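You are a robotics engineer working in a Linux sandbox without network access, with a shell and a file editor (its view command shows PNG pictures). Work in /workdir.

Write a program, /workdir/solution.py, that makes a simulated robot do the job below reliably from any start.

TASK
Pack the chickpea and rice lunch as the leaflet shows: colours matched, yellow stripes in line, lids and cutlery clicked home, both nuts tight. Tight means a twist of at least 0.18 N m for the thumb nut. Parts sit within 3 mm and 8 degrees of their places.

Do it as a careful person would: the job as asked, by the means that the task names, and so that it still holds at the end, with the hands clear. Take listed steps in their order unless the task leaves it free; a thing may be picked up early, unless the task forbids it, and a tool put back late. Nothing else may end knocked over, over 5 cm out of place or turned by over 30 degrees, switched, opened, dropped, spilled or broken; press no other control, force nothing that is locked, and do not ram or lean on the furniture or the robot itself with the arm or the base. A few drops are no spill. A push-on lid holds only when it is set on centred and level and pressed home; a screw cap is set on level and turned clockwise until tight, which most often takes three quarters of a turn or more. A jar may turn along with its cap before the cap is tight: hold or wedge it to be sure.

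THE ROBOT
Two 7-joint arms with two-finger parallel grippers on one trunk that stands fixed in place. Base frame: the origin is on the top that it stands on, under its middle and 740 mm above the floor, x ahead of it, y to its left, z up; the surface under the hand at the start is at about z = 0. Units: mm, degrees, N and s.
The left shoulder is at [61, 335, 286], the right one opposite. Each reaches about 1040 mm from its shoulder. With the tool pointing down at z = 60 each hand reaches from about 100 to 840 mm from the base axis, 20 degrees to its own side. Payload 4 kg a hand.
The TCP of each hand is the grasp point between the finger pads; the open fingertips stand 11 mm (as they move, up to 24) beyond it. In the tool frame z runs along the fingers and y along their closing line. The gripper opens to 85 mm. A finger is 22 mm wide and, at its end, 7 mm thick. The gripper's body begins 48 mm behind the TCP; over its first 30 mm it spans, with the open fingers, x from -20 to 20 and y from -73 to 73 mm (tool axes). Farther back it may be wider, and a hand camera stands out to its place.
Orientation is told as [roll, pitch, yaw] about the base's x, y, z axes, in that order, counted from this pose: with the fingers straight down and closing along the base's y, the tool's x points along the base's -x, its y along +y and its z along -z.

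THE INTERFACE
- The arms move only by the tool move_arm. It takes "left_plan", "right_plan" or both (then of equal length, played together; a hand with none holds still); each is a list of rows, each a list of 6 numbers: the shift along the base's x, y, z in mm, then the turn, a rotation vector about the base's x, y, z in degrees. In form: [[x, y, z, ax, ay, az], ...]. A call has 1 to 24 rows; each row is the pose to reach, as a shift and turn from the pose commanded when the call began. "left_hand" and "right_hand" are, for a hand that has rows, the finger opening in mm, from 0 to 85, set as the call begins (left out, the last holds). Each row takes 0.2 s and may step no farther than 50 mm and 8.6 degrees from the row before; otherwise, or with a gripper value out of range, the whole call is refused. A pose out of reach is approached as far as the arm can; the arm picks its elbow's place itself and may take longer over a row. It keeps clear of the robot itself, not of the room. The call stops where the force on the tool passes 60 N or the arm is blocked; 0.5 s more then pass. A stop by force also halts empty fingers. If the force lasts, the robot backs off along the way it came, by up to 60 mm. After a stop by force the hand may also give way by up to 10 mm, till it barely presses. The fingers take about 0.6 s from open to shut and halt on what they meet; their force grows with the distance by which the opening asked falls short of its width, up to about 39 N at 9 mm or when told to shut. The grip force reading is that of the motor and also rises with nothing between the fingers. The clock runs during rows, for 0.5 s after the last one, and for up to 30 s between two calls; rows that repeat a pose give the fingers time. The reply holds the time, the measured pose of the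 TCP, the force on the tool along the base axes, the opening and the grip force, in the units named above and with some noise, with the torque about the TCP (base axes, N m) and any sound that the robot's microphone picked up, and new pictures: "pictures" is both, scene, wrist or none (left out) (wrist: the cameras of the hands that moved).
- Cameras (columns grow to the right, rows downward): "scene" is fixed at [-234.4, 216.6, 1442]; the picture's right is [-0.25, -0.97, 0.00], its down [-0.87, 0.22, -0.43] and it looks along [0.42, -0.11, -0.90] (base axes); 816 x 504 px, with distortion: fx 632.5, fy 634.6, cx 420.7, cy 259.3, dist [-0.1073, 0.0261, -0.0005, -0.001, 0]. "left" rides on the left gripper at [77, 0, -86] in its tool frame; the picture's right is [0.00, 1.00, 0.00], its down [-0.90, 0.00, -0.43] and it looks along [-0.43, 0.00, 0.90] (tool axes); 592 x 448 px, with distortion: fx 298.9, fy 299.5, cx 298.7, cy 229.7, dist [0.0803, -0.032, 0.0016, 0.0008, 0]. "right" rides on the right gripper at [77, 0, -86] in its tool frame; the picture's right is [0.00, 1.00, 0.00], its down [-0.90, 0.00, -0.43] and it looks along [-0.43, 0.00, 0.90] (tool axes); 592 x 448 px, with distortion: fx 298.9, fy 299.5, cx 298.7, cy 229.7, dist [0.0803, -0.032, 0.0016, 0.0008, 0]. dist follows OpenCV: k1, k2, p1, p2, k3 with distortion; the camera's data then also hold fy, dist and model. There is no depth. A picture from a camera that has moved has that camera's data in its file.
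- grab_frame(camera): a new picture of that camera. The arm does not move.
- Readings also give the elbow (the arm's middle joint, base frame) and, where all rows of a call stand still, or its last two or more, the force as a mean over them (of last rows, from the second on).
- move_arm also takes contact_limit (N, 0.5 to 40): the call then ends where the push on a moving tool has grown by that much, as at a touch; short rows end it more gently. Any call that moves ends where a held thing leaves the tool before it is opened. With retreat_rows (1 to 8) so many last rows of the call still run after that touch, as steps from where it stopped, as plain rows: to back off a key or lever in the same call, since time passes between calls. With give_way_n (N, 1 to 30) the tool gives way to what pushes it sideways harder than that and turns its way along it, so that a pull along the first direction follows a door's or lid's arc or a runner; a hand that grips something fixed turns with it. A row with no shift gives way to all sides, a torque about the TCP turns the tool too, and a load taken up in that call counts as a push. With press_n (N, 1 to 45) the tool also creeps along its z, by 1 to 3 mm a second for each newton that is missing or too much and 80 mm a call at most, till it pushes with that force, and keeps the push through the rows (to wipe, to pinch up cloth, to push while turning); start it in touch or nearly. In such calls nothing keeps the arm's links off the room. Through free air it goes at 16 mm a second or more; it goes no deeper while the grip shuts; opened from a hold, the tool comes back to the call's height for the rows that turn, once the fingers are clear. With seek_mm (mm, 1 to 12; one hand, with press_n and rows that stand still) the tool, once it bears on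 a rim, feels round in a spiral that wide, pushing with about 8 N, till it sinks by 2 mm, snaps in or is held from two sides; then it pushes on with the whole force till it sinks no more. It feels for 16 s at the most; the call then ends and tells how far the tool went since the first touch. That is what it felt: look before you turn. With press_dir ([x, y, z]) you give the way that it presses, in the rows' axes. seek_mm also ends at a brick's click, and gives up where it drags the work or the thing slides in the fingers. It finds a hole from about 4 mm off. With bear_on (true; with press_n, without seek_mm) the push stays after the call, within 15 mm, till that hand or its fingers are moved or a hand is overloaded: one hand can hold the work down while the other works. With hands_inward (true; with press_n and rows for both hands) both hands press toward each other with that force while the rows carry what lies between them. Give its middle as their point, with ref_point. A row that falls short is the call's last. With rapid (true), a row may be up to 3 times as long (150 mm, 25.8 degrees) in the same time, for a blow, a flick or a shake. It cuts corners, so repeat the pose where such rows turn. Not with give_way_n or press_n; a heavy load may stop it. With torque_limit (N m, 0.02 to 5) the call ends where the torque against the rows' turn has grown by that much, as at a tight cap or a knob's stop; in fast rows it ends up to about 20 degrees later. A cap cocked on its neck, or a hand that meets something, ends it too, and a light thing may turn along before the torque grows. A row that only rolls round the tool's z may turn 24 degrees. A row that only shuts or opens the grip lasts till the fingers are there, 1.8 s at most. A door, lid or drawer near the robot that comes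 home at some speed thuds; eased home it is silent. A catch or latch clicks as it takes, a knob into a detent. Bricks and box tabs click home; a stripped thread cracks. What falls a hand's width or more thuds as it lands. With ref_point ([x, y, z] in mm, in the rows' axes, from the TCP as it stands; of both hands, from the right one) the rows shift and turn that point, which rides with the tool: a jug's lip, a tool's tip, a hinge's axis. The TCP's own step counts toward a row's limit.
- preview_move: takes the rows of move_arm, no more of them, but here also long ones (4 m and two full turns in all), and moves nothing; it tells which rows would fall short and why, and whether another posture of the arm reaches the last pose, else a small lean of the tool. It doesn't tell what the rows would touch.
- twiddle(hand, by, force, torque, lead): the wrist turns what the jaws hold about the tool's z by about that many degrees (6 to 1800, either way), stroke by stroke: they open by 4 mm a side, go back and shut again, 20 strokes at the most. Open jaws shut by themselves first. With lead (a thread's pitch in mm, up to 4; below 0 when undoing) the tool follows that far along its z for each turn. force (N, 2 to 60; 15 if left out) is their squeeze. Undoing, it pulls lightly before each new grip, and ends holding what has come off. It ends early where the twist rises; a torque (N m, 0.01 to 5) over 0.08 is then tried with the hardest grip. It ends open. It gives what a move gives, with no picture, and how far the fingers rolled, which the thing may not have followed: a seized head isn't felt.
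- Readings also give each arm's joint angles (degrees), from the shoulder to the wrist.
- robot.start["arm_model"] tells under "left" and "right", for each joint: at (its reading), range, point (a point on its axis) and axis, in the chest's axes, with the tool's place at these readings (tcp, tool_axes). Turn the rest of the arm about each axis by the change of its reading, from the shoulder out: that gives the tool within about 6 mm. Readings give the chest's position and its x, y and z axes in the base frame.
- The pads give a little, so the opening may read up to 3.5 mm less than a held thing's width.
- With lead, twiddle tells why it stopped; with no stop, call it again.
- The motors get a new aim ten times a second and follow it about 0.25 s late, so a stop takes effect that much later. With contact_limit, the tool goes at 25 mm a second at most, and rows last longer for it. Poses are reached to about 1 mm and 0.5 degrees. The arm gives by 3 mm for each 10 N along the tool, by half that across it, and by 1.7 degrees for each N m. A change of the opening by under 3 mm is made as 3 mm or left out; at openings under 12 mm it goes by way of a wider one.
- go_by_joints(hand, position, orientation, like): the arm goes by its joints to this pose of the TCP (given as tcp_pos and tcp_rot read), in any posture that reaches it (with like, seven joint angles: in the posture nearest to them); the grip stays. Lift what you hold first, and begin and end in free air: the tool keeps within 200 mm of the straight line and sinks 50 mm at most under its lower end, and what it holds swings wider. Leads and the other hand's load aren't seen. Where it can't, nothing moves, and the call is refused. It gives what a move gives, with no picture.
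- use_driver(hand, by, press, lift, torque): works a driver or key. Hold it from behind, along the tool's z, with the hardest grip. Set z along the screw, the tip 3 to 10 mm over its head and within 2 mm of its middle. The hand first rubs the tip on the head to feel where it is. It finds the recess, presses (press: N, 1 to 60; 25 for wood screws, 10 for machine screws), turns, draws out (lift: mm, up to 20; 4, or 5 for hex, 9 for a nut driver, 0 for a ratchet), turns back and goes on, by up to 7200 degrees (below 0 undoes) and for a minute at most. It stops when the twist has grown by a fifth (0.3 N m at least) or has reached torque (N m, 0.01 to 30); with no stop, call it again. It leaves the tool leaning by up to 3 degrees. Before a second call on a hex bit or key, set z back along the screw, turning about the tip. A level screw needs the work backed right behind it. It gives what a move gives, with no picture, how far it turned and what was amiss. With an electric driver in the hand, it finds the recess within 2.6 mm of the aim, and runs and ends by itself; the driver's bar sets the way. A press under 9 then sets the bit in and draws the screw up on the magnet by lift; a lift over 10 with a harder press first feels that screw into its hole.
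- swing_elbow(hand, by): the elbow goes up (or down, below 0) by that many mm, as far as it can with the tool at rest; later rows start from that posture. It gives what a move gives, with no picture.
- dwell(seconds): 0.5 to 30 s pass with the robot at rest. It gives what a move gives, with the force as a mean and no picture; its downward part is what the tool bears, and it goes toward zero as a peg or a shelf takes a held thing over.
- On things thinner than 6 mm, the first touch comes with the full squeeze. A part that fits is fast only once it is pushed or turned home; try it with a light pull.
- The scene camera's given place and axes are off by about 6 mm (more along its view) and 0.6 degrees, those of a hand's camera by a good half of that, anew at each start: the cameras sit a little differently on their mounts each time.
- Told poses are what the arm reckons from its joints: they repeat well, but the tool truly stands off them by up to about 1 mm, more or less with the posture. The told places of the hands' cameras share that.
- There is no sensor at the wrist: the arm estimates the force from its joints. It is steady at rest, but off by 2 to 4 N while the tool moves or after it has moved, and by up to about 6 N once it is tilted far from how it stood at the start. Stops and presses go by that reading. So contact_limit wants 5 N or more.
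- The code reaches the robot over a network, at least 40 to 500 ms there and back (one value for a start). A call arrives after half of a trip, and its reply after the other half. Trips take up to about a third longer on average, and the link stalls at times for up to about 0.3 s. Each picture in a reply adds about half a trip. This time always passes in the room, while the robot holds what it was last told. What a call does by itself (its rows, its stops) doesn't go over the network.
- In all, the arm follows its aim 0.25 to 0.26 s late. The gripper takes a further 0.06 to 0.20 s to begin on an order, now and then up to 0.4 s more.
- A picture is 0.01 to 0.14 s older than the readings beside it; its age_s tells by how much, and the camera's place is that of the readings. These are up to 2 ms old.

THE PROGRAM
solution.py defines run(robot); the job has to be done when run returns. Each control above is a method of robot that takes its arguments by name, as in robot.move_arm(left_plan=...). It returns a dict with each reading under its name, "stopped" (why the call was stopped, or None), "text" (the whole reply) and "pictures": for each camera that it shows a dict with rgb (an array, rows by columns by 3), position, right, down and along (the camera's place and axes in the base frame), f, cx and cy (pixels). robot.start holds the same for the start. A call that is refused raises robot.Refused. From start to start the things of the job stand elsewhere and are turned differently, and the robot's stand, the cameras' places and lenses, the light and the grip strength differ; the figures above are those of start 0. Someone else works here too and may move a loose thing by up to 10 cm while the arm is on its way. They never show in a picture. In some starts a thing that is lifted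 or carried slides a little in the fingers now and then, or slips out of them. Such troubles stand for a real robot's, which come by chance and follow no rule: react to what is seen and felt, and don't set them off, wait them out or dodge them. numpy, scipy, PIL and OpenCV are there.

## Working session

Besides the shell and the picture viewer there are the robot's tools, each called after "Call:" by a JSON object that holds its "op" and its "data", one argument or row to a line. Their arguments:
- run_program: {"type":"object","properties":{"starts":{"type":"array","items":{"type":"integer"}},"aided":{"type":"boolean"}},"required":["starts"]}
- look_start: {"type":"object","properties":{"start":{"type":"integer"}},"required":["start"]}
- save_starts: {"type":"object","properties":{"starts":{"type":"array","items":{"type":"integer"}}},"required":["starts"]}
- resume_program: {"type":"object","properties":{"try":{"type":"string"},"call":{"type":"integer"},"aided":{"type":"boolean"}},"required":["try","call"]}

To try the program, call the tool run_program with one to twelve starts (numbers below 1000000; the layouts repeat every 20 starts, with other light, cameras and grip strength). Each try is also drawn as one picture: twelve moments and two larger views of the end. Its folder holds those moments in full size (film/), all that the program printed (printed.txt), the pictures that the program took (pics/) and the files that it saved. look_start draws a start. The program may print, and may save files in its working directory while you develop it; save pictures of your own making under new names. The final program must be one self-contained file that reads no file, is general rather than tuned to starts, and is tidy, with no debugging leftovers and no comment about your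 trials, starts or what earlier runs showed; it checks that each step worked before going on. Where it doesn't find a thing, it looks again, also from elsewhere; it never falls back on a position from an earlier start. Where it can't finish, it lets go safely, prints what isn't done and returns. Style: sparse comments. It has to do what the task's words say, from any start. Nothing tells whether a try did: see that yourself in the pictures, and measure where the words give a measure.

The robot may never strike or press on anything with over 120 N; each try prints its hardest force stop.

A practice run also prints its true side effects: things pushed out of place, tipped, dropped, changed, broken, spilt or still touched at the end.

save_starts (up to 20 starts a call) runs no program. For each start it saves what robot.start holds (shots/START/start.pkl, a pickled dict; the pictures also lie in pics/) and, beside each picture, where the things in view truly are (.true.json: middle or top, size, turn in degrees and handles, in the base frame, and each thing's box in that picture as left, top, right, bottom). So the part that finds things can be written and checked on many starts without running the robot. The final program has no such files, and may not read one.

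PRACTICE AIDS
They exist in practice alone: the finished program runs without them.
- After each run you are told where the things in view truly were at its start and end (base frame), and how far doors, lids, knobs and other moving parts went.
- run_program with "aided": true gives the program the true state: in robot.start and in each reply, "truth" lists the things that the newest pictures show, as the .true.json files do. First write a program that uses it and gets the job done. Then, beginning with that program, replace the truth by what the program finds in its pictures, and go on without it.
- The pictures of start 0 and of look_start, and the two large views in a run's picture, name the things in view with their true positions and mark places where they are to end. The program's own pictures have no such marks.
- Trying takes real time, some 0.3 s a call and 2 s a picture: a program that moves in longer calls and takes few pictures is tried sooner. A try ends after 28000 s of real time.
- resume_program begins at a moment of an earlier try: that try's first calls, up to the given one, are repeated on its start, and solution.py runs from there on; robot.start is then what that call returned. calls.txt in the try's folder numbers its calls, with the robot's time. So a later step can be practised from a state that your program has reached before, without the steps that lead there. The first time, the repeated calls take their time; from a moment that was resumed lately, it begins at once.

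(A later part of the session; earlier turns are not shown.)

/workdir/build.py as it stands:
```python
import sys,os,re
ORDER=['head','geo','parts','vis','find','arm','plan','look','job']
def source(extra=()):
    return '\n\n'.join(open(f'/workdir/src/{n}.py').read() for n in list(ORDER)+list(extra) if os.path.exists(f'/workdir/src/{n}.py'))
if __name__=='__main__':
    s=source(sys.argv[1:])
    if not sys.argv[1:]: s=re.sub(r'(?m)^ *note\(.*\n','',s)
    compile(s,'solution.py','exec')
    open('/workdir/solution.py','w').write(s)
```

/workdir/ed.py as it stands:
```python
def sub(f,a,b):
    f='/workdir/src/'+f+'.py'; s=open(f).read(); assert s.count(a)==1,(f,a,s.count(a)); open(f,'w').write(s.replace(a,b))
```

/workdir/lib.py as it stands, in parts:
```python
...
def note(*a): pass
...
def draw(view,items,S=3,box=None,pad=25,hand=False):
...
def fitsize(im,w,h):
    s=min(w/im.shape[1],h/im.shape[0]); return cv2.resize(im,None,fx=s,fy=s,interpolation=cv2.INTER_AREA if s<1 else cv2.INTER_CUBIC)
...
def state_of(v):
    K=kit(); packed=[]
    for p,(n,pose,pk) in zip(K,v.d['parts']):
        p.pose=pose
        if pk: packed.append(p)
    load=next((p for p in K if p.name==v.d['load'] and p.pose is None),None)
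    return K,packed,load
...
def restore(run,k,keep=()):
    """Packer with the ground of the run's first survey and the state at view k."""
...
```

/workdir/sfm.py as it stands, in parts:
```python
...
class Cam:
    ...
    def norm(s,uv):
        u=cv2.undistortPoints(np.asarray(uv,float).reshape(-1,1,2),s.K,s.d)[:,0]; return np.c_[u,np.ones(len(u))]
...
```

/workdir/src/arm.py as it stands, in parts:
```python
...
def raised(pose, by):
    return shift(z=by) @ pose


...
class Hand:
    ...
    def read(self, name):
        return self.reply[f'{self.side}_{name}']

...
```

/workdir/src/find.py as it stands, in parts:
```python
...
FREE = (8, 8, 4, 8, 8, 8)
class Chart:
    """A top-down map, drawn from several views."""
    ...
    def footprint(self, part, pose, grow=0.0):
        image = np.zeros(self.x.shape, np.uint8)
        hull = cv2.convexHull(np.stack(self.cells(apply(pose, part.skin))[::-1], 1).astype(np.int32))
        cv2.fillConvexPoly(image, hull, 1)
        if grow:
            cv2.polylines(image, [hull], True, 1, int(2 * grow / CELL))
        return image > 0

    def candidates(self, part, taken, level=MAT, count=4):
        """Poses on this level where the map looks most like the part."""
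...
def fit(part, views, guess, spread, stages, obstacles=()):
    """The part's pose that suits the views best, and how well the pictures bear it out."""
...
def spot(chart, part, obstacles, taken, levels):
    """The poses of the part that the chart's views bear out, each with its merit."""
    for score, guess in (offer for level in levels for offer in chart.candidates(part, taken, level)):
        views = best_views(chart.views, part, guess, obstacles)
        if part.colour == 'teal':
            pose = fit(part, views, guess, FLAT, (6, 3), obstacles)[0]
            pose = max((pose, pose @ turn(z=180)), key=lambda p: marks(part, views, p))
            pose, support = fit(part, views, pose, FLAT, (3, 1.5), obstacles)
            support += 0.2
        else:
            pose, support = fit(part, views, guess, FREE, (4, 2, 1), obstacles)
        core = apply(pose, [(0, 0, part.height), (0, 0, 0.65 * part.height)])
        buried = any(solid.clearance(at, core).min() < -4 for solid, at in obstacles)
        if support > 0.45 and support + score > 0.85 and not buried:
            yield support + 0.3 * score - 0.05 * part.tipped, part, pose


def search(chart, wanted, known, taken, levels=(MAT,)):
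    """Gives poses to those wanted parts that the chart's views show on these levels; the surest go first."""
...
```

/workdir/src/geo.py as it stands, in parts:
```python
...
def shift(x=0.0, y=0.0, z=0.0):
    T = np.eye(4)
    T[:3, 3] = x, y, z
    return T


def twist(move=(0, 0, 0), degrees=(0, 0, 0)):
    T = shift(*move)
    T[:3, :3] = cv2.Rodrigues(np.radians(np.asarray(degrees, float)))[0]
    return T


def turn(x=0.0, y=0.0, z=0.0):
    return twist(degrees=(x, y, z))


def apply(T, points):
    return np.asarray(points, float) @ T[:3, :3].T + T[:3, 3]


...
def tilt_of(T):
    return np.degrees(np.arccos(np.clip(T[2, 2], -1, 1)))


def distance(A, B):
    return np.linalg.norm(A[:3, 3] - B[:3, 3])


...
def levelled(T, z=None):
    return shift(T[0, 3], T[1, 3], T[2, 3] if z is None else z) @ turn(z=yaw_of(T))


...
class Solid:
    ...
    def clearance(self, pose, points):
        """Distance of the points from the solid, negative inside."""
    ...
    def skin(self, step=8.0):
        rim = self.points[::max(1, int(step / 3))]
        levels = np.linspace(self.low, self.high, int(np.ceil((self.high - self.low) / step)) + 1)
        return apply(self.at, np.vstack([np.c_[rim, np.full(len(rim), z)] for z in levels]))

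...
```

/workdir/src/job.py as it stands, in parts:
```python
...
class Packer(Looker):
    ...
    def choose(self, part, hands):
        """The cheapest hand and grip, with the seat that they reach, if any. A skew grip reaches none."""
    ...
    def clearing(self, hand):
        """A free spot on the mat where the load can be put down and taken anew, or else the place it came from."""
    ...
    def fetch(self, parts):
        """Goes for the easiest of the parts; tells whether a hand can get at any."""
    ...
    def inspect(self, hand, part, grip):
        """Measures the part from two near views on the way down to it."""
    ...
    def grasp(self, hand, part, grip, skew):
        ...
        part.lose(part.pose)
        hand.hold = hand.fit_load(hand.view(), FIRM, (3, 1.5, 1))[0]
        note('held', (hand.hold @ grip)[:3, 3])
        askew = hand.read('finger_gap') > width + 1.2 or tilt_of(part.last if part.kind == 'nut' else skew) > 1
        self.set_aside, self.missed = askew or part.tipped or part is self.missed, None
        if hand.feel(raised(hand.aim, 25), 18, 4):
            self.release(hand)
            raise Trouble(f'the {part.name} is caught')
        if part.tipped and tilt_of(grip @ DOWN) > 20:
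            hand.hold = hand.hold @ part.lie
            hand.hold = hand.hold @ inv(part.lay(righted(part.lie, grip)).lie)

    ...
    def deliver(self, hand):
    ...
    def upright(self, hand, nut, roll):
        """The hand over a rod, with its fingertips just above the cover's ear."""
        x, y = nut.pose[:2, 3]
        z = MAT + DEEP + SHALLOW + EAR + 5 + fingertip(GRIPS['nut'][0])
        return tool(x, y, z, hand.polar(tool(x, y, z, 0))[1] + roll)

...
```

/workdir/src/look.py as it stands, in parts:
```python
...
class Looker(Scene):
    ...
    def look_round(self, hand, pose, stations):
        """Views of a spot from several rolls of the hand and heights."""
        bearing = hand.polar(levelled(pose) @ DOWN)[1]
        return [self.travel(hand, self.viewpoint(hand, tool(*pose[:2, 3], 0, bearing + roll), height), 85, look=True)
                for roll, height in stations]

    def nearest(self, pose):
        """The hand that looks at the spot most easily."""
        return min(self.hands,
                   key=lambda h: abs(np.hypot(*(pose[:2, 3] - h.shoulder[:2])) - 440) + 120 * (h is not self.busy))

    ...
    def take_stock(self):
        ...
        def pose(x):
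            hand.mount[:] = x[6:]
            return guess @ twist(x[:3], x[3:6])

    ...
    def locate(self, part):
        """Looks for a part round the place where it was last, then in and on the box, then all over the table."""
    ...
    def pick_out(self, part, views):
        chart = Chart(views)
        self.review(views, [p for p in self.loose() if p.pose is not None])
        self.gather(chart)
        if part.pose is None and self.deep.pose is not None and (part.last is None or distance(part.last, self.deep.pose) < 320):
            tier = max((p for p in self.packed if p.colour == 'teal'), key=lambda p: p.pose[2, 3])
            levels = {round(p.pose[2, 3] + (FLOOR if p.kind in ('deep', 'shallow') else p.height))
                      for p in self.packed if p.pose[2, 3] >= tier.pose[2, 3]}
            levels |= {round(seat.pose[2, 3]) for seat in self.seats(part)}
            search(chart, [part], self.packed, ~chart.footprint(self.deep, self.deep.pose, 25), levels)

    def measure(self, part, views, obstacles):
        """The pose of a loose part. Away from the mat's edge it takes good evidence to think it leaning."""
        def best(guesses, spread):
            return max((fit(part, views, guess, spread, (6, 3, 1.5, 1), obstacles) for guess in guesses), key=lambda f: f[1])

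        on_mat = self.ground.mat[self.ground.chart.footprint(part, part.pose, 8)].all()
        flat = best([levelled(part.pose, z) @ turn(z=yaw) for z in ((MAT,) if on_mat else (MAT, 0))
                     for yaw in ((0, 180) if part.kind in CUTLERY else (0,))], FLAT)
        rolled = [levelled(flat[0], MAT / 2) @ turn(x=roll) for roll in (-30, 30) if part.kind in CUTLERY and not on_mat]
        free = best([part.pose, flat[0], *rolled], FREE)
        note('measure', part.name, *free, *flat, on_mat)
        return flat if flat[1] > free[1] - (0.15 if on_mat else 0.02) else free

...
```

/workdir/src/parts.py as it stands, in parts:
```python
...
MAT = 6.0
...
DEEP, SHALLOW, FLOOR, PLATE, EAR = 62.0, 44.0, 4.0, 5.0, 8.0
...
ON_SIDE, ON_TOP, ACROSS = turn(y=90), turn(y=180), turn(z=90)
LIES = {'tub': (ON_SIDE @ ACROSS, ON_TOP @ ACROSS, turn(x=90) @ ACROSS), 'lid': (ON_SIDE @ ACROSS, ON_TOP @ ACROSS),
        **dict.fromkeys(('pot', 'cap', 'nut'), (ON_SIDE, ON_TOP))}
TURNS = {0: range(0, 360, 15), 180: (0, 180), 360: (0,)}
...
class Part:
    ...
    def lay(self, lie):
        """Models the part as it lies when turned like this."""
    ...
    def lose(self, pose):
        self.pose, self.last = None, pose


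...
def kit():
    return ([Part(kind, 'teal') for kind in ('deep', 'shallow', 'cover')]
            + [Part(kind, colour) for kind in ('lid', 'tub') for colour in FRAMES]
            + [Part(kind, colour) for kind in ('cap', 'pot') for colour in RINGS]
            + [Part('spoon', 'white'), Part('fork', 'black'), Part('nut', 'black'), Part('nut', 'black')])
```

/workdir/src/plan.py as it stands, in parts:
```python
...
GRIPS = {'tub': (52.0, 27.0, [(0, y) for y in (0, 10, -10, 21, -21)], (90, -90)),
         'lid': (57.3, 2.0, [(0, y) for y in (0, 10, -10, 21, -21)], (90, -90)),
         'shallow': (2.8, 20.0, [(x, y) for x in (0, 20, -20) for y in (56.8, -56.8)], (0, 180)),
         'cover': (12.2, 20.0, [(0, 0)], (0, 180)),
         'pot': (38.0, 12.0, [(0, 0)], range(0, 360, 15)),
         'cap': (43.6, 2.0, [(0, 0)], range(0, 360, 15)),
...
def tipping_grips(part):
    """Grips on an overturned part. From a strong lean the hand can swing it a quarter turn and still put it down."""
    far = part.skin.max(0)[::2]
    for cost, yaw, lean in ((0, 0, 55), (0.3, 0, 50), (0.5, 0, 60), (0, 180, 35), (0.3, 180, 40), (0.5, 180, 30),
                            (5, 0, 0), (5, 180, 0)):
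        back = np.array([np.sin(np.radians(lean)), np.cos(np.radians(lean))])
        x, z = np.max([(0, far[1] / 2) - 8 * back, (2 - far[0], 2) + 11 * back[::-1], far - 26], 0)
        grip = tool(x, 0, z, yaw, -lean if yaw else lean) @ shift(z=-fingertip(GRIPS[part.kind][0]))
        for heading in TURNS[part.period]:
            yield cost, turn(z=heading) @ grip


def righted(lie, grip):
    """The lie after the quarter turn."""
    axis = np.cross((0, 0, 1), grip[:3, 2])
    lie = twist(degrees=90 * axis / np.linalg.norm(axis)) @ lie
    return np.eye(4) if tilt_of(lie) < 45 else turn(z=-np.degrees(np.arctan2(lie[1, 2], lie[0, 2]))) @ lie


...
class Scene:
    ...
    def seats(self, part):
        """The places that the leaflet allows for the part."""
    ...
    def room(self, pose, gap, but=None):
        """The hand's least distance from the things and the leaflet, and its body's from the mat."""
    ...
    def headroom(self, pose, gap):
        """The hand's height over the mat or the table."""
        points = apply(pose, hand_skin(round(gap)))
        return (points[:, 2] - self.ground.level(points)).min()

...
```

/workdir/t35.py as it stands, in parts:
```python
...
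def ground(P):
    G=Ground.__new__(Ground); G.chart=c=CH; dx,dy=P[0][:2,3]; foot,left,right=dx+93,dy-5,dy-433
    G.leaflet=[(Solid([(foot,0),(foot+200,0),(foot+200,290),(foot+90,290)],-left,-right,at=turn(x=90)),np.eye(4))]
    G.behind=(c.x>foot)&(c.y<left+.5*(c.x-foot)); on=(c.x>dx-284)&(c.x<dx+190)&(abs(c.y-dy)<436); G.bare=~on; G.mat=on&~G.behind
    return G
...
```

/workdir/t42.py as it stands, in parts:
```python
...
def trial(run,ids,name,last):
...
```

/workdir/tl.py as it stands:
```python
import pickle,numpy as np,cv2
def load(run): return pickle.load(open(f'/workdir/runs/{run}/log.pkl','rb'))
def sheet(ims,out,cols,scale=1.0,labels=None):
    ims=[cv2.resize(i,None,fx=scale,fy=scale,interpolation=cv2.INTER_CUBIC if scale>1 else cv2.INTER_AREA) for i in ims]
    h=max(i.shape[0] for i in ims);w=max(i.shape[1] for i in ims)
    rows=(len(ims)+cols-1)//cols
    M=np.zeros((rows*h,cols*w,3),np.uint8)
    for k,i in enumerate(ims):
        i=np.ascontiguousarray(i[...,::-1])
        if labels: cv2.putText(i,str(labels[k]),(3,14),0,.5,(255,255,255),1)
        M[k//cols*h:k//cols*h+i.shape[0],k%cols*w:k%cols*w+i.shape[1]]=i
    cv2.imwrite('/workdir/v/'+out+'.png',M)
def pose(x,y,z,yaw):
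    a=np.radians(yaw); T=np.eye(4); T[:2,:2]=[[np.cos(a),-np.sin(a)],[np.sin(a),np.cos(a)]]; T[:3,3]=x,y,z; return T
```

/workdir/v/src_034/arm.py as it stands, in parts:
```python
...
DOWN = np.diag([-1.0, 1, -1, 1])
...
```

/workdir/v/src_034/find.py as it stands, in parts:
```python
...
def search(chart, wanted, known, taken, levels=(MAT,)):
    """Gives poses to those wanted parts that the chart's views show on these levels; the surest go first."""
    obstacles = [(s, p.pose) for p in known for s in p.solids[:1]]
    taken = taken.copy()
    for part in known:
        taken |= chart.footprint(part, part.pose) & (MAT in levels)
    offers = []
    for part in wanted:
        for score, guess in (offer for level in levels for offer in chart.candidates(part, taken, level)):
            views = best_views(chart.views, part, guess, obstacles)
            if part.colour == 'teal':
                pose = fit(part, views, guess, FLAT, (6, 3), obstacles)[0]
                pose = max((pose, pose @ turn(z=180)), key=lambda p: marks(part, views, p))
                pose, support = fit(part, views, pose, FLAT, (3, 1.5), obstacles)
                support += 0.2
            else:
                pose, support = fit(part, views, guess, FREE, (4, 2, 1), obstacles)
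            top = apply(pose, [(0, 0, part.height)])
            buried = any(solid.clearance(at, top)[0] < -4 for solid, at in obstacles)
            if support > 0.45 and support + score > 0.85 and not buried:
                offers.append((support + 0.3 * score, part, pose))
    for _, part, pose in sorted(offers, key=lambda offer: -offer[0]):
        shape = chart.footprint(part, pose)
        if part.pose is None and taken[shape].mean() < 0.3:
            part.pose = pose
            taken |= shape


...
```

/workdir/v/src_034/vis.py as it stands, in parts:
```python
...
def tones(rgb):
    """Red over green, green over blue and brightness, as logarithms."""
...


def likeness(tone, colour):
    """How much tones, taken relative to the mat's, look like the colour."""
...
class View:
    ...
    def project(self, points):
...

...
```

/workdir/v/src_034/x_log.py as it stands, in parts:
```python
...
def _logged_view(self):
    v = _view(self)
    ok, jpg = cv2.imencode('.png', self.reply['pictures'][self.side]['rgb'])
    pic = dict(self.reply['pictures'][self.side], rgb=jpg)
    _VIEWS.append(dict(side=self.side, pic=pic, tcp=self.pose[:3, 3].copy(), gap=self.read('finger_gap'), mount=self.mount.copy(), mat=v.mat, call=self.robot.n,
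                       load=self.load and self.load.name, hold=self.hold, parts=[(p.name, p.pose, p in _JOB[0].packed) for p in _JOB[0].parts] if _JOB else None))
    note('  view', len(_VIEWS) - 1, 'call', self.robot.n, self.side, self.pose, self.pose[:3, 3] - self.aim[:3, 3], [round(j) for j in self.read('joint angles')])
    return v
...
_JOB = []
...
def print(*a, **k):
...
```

```bash
cd /workdir; export OMP_NUM_THREADS=1 OPENBLAS_NUM_THREADS=1; python3 - <<'E'
from ed import sub
sub('find','''        core = apply(pose, [(0, 0, part.height), (0, 0, 0.65 * part.height)])
        buried = any(solid.clearance(at, core).min() < -4 for solid, at in obstacles)
''','''        top = apply(pose, [(0, 0, part.height)])
        buried = any(solid.clearance(at, top)[0] < -4 for solid, at in obstacles)
''')
s=open('src/look.py').read()
a=s.index('        if part.pose is None and self.deep.pose is not None and'); b=s.index('    def measure(')
s=s[:a]+'''        if part.pose is None and part.last is not None and self.deep.pose is not None:
            self.search_box(part, chart)

    def search_box(self, part, chart):
        """Looks in and on the box for a part that was lost near it."""
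        tier = max((p for p in self.packed if p.colour == 'teal'), key=lambda p: p.pose[2, 3])
        levels = {round(p.pose[2, 3] + (FLOOR if p.kind in ('deep', 'shallow') else p.height))
                  for p in self.packed if p.pose[2, 3] >= tier.pose[2, 3]}
        levels |= {round(seat.pose[2, 3]) for seat in self.seats(part)}
        taken = ~chart.footprint(self.deep, self.deep.pose, 25)
        for twin in (p for p in self.packed if p.name == part.name):
            taken |= chart.footprint(twin, twin.pose, 40)
        if distance(part.last, self.deep.pose) < 320:
            search(chart, [part], self.packed, taken, levels)

'''+s[b:]
open('src/look.py','w').write(s)
E
cat > t43.py <<'E'
from t42 import *
J,V,part=trial('034_start125',[142,143],'nut',(400,100,100))
m=Part('nut','black').lay(ON_TOP); ch=Chart([V[142],V[143]])
print([(round(s,2),p[:3,3]) for s,p in ch.candidates(m,np.zeros_like(J.ground.behind),count=8)])
p,s=fit(m,[V[142]],shift(139,343,0),FREE,(4,2,1)); print(p[:3,3],s)
u=V[142].project(apply(p,[(0,0,11)]))[0].astype(int); t=tones(V[142].rgb[u[1],u[0]-12:u[0]+13])-V[142].mat; print(t.T); print(likeness(t,'black'))
sheet([fitsize(draw(V[142],[(m,p,[])],8),400,400),V[142].rgb.astype(np.uint8)],'a',2)
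E
python3 t43.py
```

```text
034_start125 [142, 143] nut None 3.8
[(np.float32(0.58), array([312.,  94.,   6.])), (np.float32(0.56), array([312., 194.,   6.])), (np.float32(0.56), array([596., -34.,   6.])), (np.float32(0.54), array([440., 260.,   6.])), (np.float32(0.51), array([710.,  34.,   6.])), (np.float32(0.45), array([708.,   0.,   6.])), (np.float32(0.43), array([312., 154.,   6.])), (np.float32(0.43), array([706., -26.,   6.]))]
[140.28 343.29  -0.24] 0.5592448472150299
[[ 0.14  0.11  0.07  0.   -0.09 -0.11 -0.15 -0.18 -0.18 -0.16 -0.12 -0.05 -0.04 -0.12 -0.16 -0.18 -0.18 -0.16 -0.13 -0.11 -0.1  -0.04  0.09  0.08  0.09]
 [-0.   -0.02 -0.07 -0.13 -0.2  -0.23 -0.27 -0.32 -0.32 -0.29 -0.21 -0.07 -0.09 -0.23 -0.29 -0.32 -0.32 -0.28 -0.22 -0.22 -0.22 -0.17 -0.02 -0.05 -0.02]
 [-0.48 -0.47 -0.48 -0.47 -0.25 -0.23  0.27  0.65  0.65  0.44 -0.37 -1.15 -1.28 -0.51  0.29  0.65  0.65  0.35 -0.36 -0.53 -0.5  -0.64 -0.95 -0.58 -0.48]]
[0.11 0.23 0.6  0.88 0.49 0.42 0.   0.   0.   0.   0.91 1.   1.   1.   0.   0.   0.   0.   0.87 1.   1.   1.   0.75 0.84 0.29]
```

View /workdir/v/a.png

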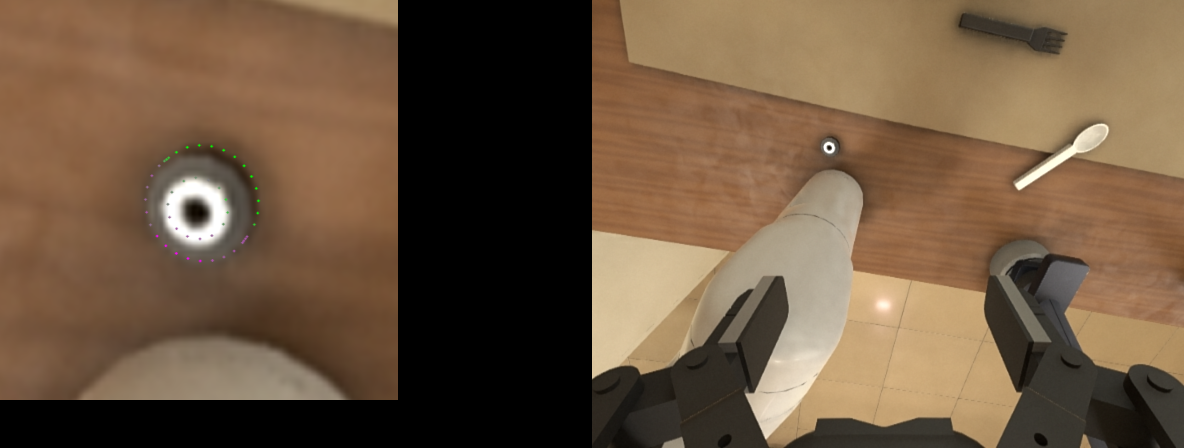

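```bash
cd /workdir; export OMP_NUM_THREADS=1 OPENBLAS_NUM_THREADS=1; python3 - <<'E'
from ed import sub
sub('x_log','''if _JOB else None))''','''if _JOB else None,
                       lies=[p.lie for p in _JOB[0].parts] if _JOB else None))''')
s=open('lib.py').read()
s=s.replace("""    K=kit(); packed=[]
""","""    K=kit(); packed=[]
    for p,l in zip(K,v.d.get('lies') or []): p.lay(l)
""")
open('lib.py','w').write(s)
E
cat > src/x_tip.py <<'E'
_AWAY = [None]
_tg, _rt = tipping_grips, righted
def tipping_grips(part):
    for cost, grip in _tg(part):
        if _AWAY[0] is None: yield cost, grip
        elif cost < 4: yield cost, turn(z=180 * (part.period == 360)) @ grip
def righted(lie, grip):
    return _rt(lie, grip) if _AWAY[0] is None else _turned(lie, grip)
def _turned(lie, grip):
    axis = np.cross((0, 0, 1), grip[:3, 2])
    lie = twist(degrees=90 * axis / np.linalg.norm(axis)) @ lie
    if _AWAY[0] == 'side':
        lie = turn(z=-np.degrees(np.arctan2(lie[1, 2], lie[0, 2]))) @ lie
    R = np.eye(4); R[:3, :3] = lie[:3, :3]
    if _AWAY[0] == 'side':
        R = ON_SIDE @ turn(z=90 * np.round(np.degrees(np.arctan2(R[1, 0], R[1, 1])) / 90))
    else:
        R[:3, :3] = np.round(R[:3, :3])
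    return R
_P4 = Packer
class Packer(_P4):
    def step(s, part, away):
        _AWAY[0] = away
        for _ in range(5):
            try:
                if not s.busy.load:
                    if part.pose is None:
                        s.locate(part); _AWAY[0] = None
                        note('RELOCATED', part.name, part.lie[:3, 2], part.pose); return False
                    if not s.fetch([part]): note('NO GRIP'); return False
                if s.busy.load:
                    s.deliver(s.busy)
                    lie, pose = part.lie, part.pose
                    note('TIPPED', part.name, away, lie[:3, 2], pose)
                    part.lose(pose); s.searches = []
                    s.pick_out(part, s.look_round(s.nearest(pose), pose, ((110, 270), (250, 270))))
                    note('SEEN', part.name, part.lie[:3, 2], part.pose)
                    part.lay(lie).pose = pose
                    return True
            except (Trouble, s.robot.Refused) as trouble:
                note('TROUBLE', trouble)
        return False
    def overturn(s, part, how):
        base = ACROSS if part.kind in ('tub', 'lid') else np.eye(4)
        pose = part.pose @ inv(base)
        part.lay(turn(y=1.01) @ base).pose = pose
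        if not s.step(part, 'side'):
            if part.pose is not None and tilt_of(part.lie) < 5: part.pose = part.pose @ part.lie; part.lay(np.eye(4))
            return
        if how == 'long':
            pose = part.pose @ turn(z=-90)
            part.lay(turn(z=90) @ part.lie).pose = pose
        if how != 'side':
            s.step(part, how)
    def pack(s):
        s.take_stock()
        r = np.random.default_rng(int(abs(s.robot.start['left_tcp_pos'][1]) * 10))
        for kinds in r.permutation(4):
            kinds = (('pot',), ('cap',), ('nut',), ('tub', 'tub', 'lid'))[kinds]
            kind = r.choice(kinds); ps = [p for p in s.parts if p.kind == kind and p.pose is not None]
            ps.sort(key=lambda p: -p.pose[0, 3] + r.uniform(0, 120)); part = ps[0]
            how = 'long' if kind == 'tub' and r.random() < 0.5 else 'down'
            note('##### PART', part.name, how)
            s.overturn(part, how)
            for _ in range(3):
                if part.tipped: s.step(part, None)
            note('##### END', part.name, part.lie[:3, 2], part.pose)
            if part.pose is not None and not part.tipped:
                try:
                    c = s.choose(part, s.hands); s.inspect(c.hand, part, c.skew @ c.grip)
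                except Exception as e: note('TROUBLE', e)
        s.packed = s.parts
E
cat > t44.py <<'E'
from lib import *
# offline: grips available for each lie at spots on real layouts
J,h,V=restore('034_start120',20)
for name in ('green pot','blue cap','nut','red tub','white lid'):
    part=[p for p in J.parts if p.name==name][0]; keep=part.pose
    for lie in LIES[part.kind]:
        out=[]
        for yaw in (0,90,180,270):
            part.lay(lie).pose=levelled(keep,MAT)@turn(z=yaw); t=time.time()
            c=J.choose(part,J.hands)
            if c.hand is None: out.append('none'); continue
            s='%.1f/%d'%(c.cost,tilt_of(c.grip@DOWN)); hand=c.hand
            hand.load=part; part.last=part.pose; hand.aim=raised(part.pose@c.grip,25); part.pose=None
            hand.hold=inv(c.grip)@part.lie
            hand.hold=hand.hold@inv(part.lay(righted(part.lie,c.grip) if tilt_of(c.grip@DOWN)>20 else part.lie).lie)
            place=J.clearing(hand); hand.load=None
            T=place@inv(hand.hold)
            out.append(s+('->last' if place is part.last else '->%s t%d room%.0f head%.1f'%(part.lie[:3,2].round(),tilt_of(T@DOWN),J.room(T,60,part),J.headroom(T,GRIPS[part.kind][0])))+' %.1fs'%(time.time()-t))
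        print(name,lie[:3,2].round(),out)
    part.lay(np.eye(4)).pose=keep
E
python3 t44.py
```

```text
green pot [1. 0. 0.] ['0.2/35->[0. 0. 1.] t55 room10 head2.0 1.2s', '0.3/35->[0. 0. 1.] t55 room10 head2.0 1.2s', '5.2/0->[1. 0. 0.] t0 room20 head11.6 1.1s', '0.4/35->[0. 0. 1.] t55 room18 head2.0 1.2s']
green pot [ 0.  0. -1.] ['0.2/54->[ 1. -0.  0.] t35 room8 head6.1 1.5s', '0.2/54->[1. 0. 0.] t35 room8 head5.9 1.4s', '0.2/54->[ 1. -0. -0.] t34 room8 head6.1 1.5s', '0.2/54->[ 1. -0. -0.] t35 room8 head6.2 1.4s']
blue cap [1. 0. 0.] ['0.0/35->[0. 0. 1.] t55 room10 head2.0 1.1s', '0.4/54->[0. 0. 1.] t35 room5 head2.0 1.1s', 'none', '0.2/35->[0. 0. 1.] t55 room10 head2.0 1.1s']
blue cap [ 0.  0. -1.] ['0.0/35->[ 1. -0.  0.] t54 room8 head7.7 1.3s', '0.0/35->[1. 0. 0.] t55 room8 head7.7 1.3s', '0.0/35->[1. 0. 0.] t55 room10 head7.6 1.3s', '0.0/35->[ 1. -0.  0.] t55 room10 head7.7 1.3s']
nut [1. 0. 0.] ['none', 'none', 'none', '5.3/0->[1. 0. 0.] t0 room15 head5.0 1.4s']
nut [ 0.  0. -1.] ['0.2/35->[ 1. -0.  0.] t55 room7 head1.9 1.6s', '0.2/35->[1. 0. 0.] t55 room8 head2.4 1.6s', '0.2/35->[ 1. -0.  0.] t55 room8 head2.1 1.6s', '0.2/35->[ 1. -0.  0.] t55 room8 head2.0 1.6s']
red tub [1. 0. 0.] ['0.2/54->[0. 0. 1.] t35 room24 head13.7 0.5s', '0.1/35->[0. 0. 1.] t55 room4 head11.0 0.5s', '0.1/35->[0. 0. 1.] t55 room4 head11.0 0.5s', '0.7/29->[0. 0. 1.] t59 room20 head10.5 0.7s']
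red tub [ 0.  0. -1.] ['0.4/35->[ 1. -0.  0.] t54 room47 head63.0 0.9s', '0.2/54->[1. 0. 0.] t35 room20 head65.7 0.9s', '0.4/35->[ 1. -0. -0.] t55 room47 head63.0 0.9s', '0.2/54->[ 1. -0. -0.] t35 room20 head65.7 0.8s']
red tub [ 0. -1.  0.] ['0.3/35->[ 1. -0.  0.] t54 room46 head63.0 0.9s', '0.2/54->[1. 0. 0.] t35 room27 head65.7 0.9s', '0.3/35->[ 1. -0. -0.] t55 room46 head63.0 0.9s', '0.2/54->[ 1.  0. -0.] t35 room27 head65.7 0.9s']
white lid [1. 0. 0.] ['0.0/35->[0. 0. 1.] t55 room7 head2.0 0.4s', '5.0/0->[1. 0. 0.] t0 room50 head77.2 1.1s', '2.2/29->[0. 0. 1.] t59 room7 head2.0 0.4s', '0.0/54->[0. 0. 1.] t35 room9 head1.9 0.4s']
white lid [ 0.  0. -1.] ['0.3/35->[ 1. -0.  0.] t54 room37 head68.3 1.1s', '0.2/54->[ 1. -0. -0.] t35 room25 head70.9 1.1s', '0.3/35->[ 1. -0. -0.] t55 room37 head68.3 1.1s', '0.2/54->[1. 0. 0.] t35 room25 head70.9 1.1s']
```

```bash
cd /workdir; export OMP_NUM_THREADS=1 OPENBLAS_NUM_THREADS=1; python3 - <<'E'
from ed import sub
sub('plan','''    for cost, yaw, lean in ((0, 0, 55), (0.3, 0, 50), (0.5, 0, 60), (0, 180, 35), (0.3, 180, 40), (0.5, 180, 30),
                            (5, 0, 0), (5, 180, 0)):
''','''    for yaw, lean in ((0, 60), (0, 55), (0, 50), (180, 40), (180, 35), (180, 30), *product((0, 180), (0, 12, 24))):
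''')
sub('plan','''        for heading in TURNS[part.period]:
            yield cost, turn(z=heading) @ grip
''','''        for heading in TURNS[min(part.period, 180)]:
            pose = turn(z=heading) @ grip
            yield 5 if righted(part.lie, pose) is part.lie else abs(abs(lean - 45) - 10) / 12, pose
''')
sub('plan','''    """The lie after the quarter turn."""
    axis = np.cross((0, 0, 1), grip[:3, 2])
    lie = twist(degrees=90 * axis / np.linalg.norm(axis)) @ lie
''','''    """The lie after that quarter turn, if the grip allows one towards upright."""
    axis = np.cross((0, 0, 1), grip[:3, 2])
    if np.linalg.norm(axis) < 0.45 or grip[:2, 2] @ lie[:2, 2] > 0.3:
        return lie
    lie = twist(degrees=90 * axis / np.linalg.norm(axis)) @ lie
''')
sub('job','''        if part.tipped and tilt_of(grip @ DOWN) > 20:
''','''        if part.tipped:
''')
s=open('src/x_tip.py').read()
s=s.replace("""    for cost, grip in _tg(part):
        if _AWAY[0] is None: yield cost, grip
        elif cost < 4: yield cost, turn(z=180 * (part.period == 360)) @ grip
""","""    for cost, grip in _tg(part):
        if _AWAY[0] is None: yield cost, grip
        elif tilt_of(grip @ DOWN) > 27 and grip[:2, 2] @ part.lie[:2, 2] > -0.1: yield abs(abs(tilt_of(grip @ DOWN) - 45) - 10) / 12, grip
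""").replace("return _rt(lie, grip) if _AWAY[0] is None else","return _rt(lie, grip) if _AWAY[0] is None or tilt_of(grip @ DOWN) < 27 else")
open('src/x_tip.py','w').write(s)
s=open('t44.py').read().replace("righted(part.lie,c.grip) if tilt_of(c.grip@DOWN)>20 else part.lie","righted(part.lie,c.grip)")
open('t44.py','w').write(s)
E
python3 t44.py | cut -c1-230; cat > t45.py <<'E'
from lib import *
_N={}
exec(open('src/x_tip.py').read().split('_P4 =')[0])
import lib; lib.tipping_grips=tipping_grips; lib.righted=righted
J,h,V=restore('034_start120',20)
for name,how in (('green pot','down'),('red tub','long'),('red tub','down'),('white lid','down')):
    part=[p for p in J.parts if p.name==name][0]; keep=part.pose
    base = ACROSS if part.kind in ('tub', 'lid') else np.eye(4)
    part.lay(turn(y=1.01) @ base).pose = keep@inv(base)
    for away in ('side',how,None,None):
        _AWAY[0]=away
        if away=='long':
            pose = part.pose @ turn(z=-90); part.lay(turn(z=90) @ part.lie).pose = pose
        c=J.choose(part,J.hands); hand=c.hand
        hand.load=part; part.last=part.pose; hand.aim=raised(part.pose@c.grip,25); part.pose=None
        hand.hold=inv(c.grip)@part.lie
        hand.hold=hand.hold@inv(part.lay(righted(part.lie,c.grip)).lie)
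        place=J.clearing(hand); hand.load=None; part.pose=place
        print(name,away,'%.1f'%c.cost,part.lie[:3,2].round(),part.skin.max(0).round(),round(tilt_of(place@inv(hand.hold)@DOWN)),place[:2,3])
    part.lay(np.eye(4)).pose=keep
E
python3 t45.py; python3 build.py x_log x_tip
```

```text
green pot [1. 0. 0.] ['0.2/35->[0. 0. 1.] t55 room10 head2.0 1.2s', '0.3/35->[0. 0. 1.] t55 room10 head2.0 1.2s', '5.0/11->[1. 0. 0.] t11 room28 head9.4 1.2s', '0.4/35->[0. 0. 1.] t55 room18 head2.0 1.3s']
green pot [ 0.  0. -1.] ['0.2/54->[ 1. -0.  0.] t35 room8 head6.1 1.4s', '0.2/54->[1. 0. 0.] t35 room8 head5.9 1.4s', '0.2/54->[ 1. -0. -0.] t34 room8 head6.1 1.4s', '0.2/54->[ 1. -0. -0.] t35 room8 head6.2 1.4s']
blue cap [1. 0. 0.] ['0.0/35->[0. 0. 1.] t55 room10 head2.0 1.0s', '0.4/54->[0. 0. 1.] t35 room5 head2.0 1.0s', '5.0/35->[1. 0. 0.] t35 room16 head10.2 1.2s', '0.2/35->[0. 0. 1.] t55 room10 head2.0 1.0s']
blue cap [ 0.  0. -1.] ['0.0/35->[ 1. -0.  0.] t54 room8 head7.7 1.3s', '0.0/35->[1. 0. 0.] t55 room8 head7.7 1.3s', '0.0/35->[1. 0. 0.] t55 room10 head7.6 1.3s', '0.0/35->[ 1. -0.  0.] t55 room10 head7.7 1.4s']
nut [1. 0. 0.] ['none', '5.2/11->[1. 0. 0.] t11 room34 head2.9 1.5s', 'none', '5.2/11->[1. 0. 0.] t11 room5 head2.9 1.5s']
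nut [ 0.  0. -1.] ['0.2/35->[ 1. -0.  0.] t55 room7 head1.9 1.7s', '0.2/35->[1. 0. 0.] t55 room8 head2.4 1.8s', '0.2/35->[ 1. -0.  0.] t55 room8 head2.1 1.7s', '0.2/35->[ 1. -0.  0.] t55 room8 head2.0 1.7s']
red tub [1. 0. 0.] ['0.2/54->[0. 0. 1.] t35 room24 head13.7 0.6s', '0.1/35->[0. 0. 1.] t55 room4 head11.0 0.6s', '0.1/35->[0. 0. 1.] t55 room4 head11.0 0.6s', '0.6/29->[0. 0. 1.] t59 room20 head10.5 0.7s']
red tub [ 0.  0. -1.] ['0.4/35->[ 1. -0.  0.] t54 room47 head63.0 1.0s', '0.2/54->[1. 0. 0.] t35 room20 head65.7 1.0s', '0.4/35->[ 1. -0. -0.] t55 room47 head63.0 0.9s', '0.2/54->[ 1. -0. -0.] t35 room20 head65.7 0.9s']
red tub [ 0. -1.  0.] ['0.3/35->[ 1. -0.  0.] t54 room46 head63.0 1.0s', '0.2/54->[1. 0. 0.] t35 room27 head65.7 1.0s', '0.3/35->[ 1. -0. -0.] t55 room46 head63.0 0.9s', '0.2/54->[ 1.  0. -0.] t35 room27 head65.7 0.9s']
white lid [1. 0. 0.] ['0.0/35->[0. 0. 1.] t55 room7 head2.0 0.5s', '5.0/59->[1. 0. 0.] t59 room28 head67.7 1.2s', '2.1/29->[0. 0. 1.] t59 room7 head2.0 0.5s', '0.0/54->[0. 0. 1.] t35 room9 head1.9 0.5s']
white lid [ 0.  0. -1.] ['0.3/35->[ 1. -0.  0.] t54 room37 head68.3 1.3s', '0.2/54->[ 1. -0. -0.] t35 room25 head70.9 1.2s', '0.3/35->[ 1. -0. -0.] t55 room37 head68.3 1.2s', '0.2/54->[1. 0. 0.] t35 room25 head70.9 1.2s']
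green pot side 2.7 [1. 0. 0.] [15. 19. 38.] 67 [ 380.17 -246.19]
green pot down 3.1 [ 0.  0. -1.] [19. 19. 30.] 60 [ 280. -275.]
green pot None 0.0 [1. 0. 0.] [15. 19. 38.] 55 [ 330. -250.]
green pot None 0.3 [0. 0. 1.] [19. 19. 30.] 55 [ 380. -100.]
red tub side 0.2 [1. 0. 0.] [23. 26. 98.] 34 [555. 250.]
red tub long 0.0 [0. 1. 0.] [49. 23. 52.] 35 [555. 250.]
red tub None 0.0 [1. 0. 0.] [23. 26. 98.] 55 [555. 250.]
red tub None 0.1 [0. 0. 1.] [26. 49. 46.] 55 [555. 250.]
red tub side 0.2 [1. 0. 0.] [23. 26. 98.] 34 [555. 250.]
red tub down 0.2 [ 0.  0. -1.] [49. 26. 46.] 55 [555. 225.]
red tub None 0.8 [ 1.  0. -0.] [23. 26. 98.] 40 [555. 225.]
red tub None 0.4 [0. 0. 1.] [26. 49. 46.] 55 [555. 225.]
white lid side 1.8 [1. 0. 0.] [  6.  29. 103.] 36 [280. 100.]
white lid down 0.6 [ 0.  0. -1.] [52. 29. 12.] 60 [280. 175.]
white lid None 0.1 [ 1.  0. -0.] [  6.  29. 103.] 35 [280. 100.]
white lid None 0.6 [0. 0. 1.] [29. 52. 12.] 60 [280. 175.]
```

```bash
cd /workdir; export OMP_NUM_THREADS=1 OPENBLAS_NUM_THREADS=1; python3 - <<'E'
s=open('src/x_tip.py').read()
a=s.index("    R = np.eye(4); R[:3"); b=s.index("_P4 =")
s=s[:a]+"    return lie\n"+s[b:]
s=s.replace("        part.lay(turn(y=1.01) @ base).pose = pose\n","        part.lay(base).pose = pose; part.tipped = True\n")
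s=s.replace("tilt_of(part.lie) < 5: part.pose","tilt_of(part.lie) < 5: part.pose")
open('src/x_tip.py','w').write(s)
s=open('t45.py').read().replace("part.lay(turn(y=1.01) @ base).pose = keep@inv(base)","part.lay(base).pose = keep@inv(base); part.tipped=True")
open('t45.py','w').write(s)
E
python3 t45.py | head -8; python3 build.py x_log x_tip
```

```text
green pot side 2.7 [ 1. -0. -0.] [15. 19. 38.] 35 [ 330. -250.]
green pot down 0.1 [-0.  0. -1.] [19. 19. 30.] 35 [ 280. -275.]
green pot None 0.0 [ 1. -0.  0.] [15. 19. 38.] 55 [ 330. -250.]
green pot None 0.3 [0. 0. 1.] [19. 19. 30.] 55 [ 380. -100.]
red tub side 0.2 [ 1. -0.  0.] [23. 26. 98.] 35 [555. 250.]
red tub long 0.0 [-0.  1.  0.] [49. 23. 52.] 35 [555. 250.]
red tub None 0.0 [1. 0. 0.] [23. 26. 98.] 55 [555. 250.]
red tub None 0.1 [0. 0. 1.] [26. 49. 46.] 55 [555. 250.]
```

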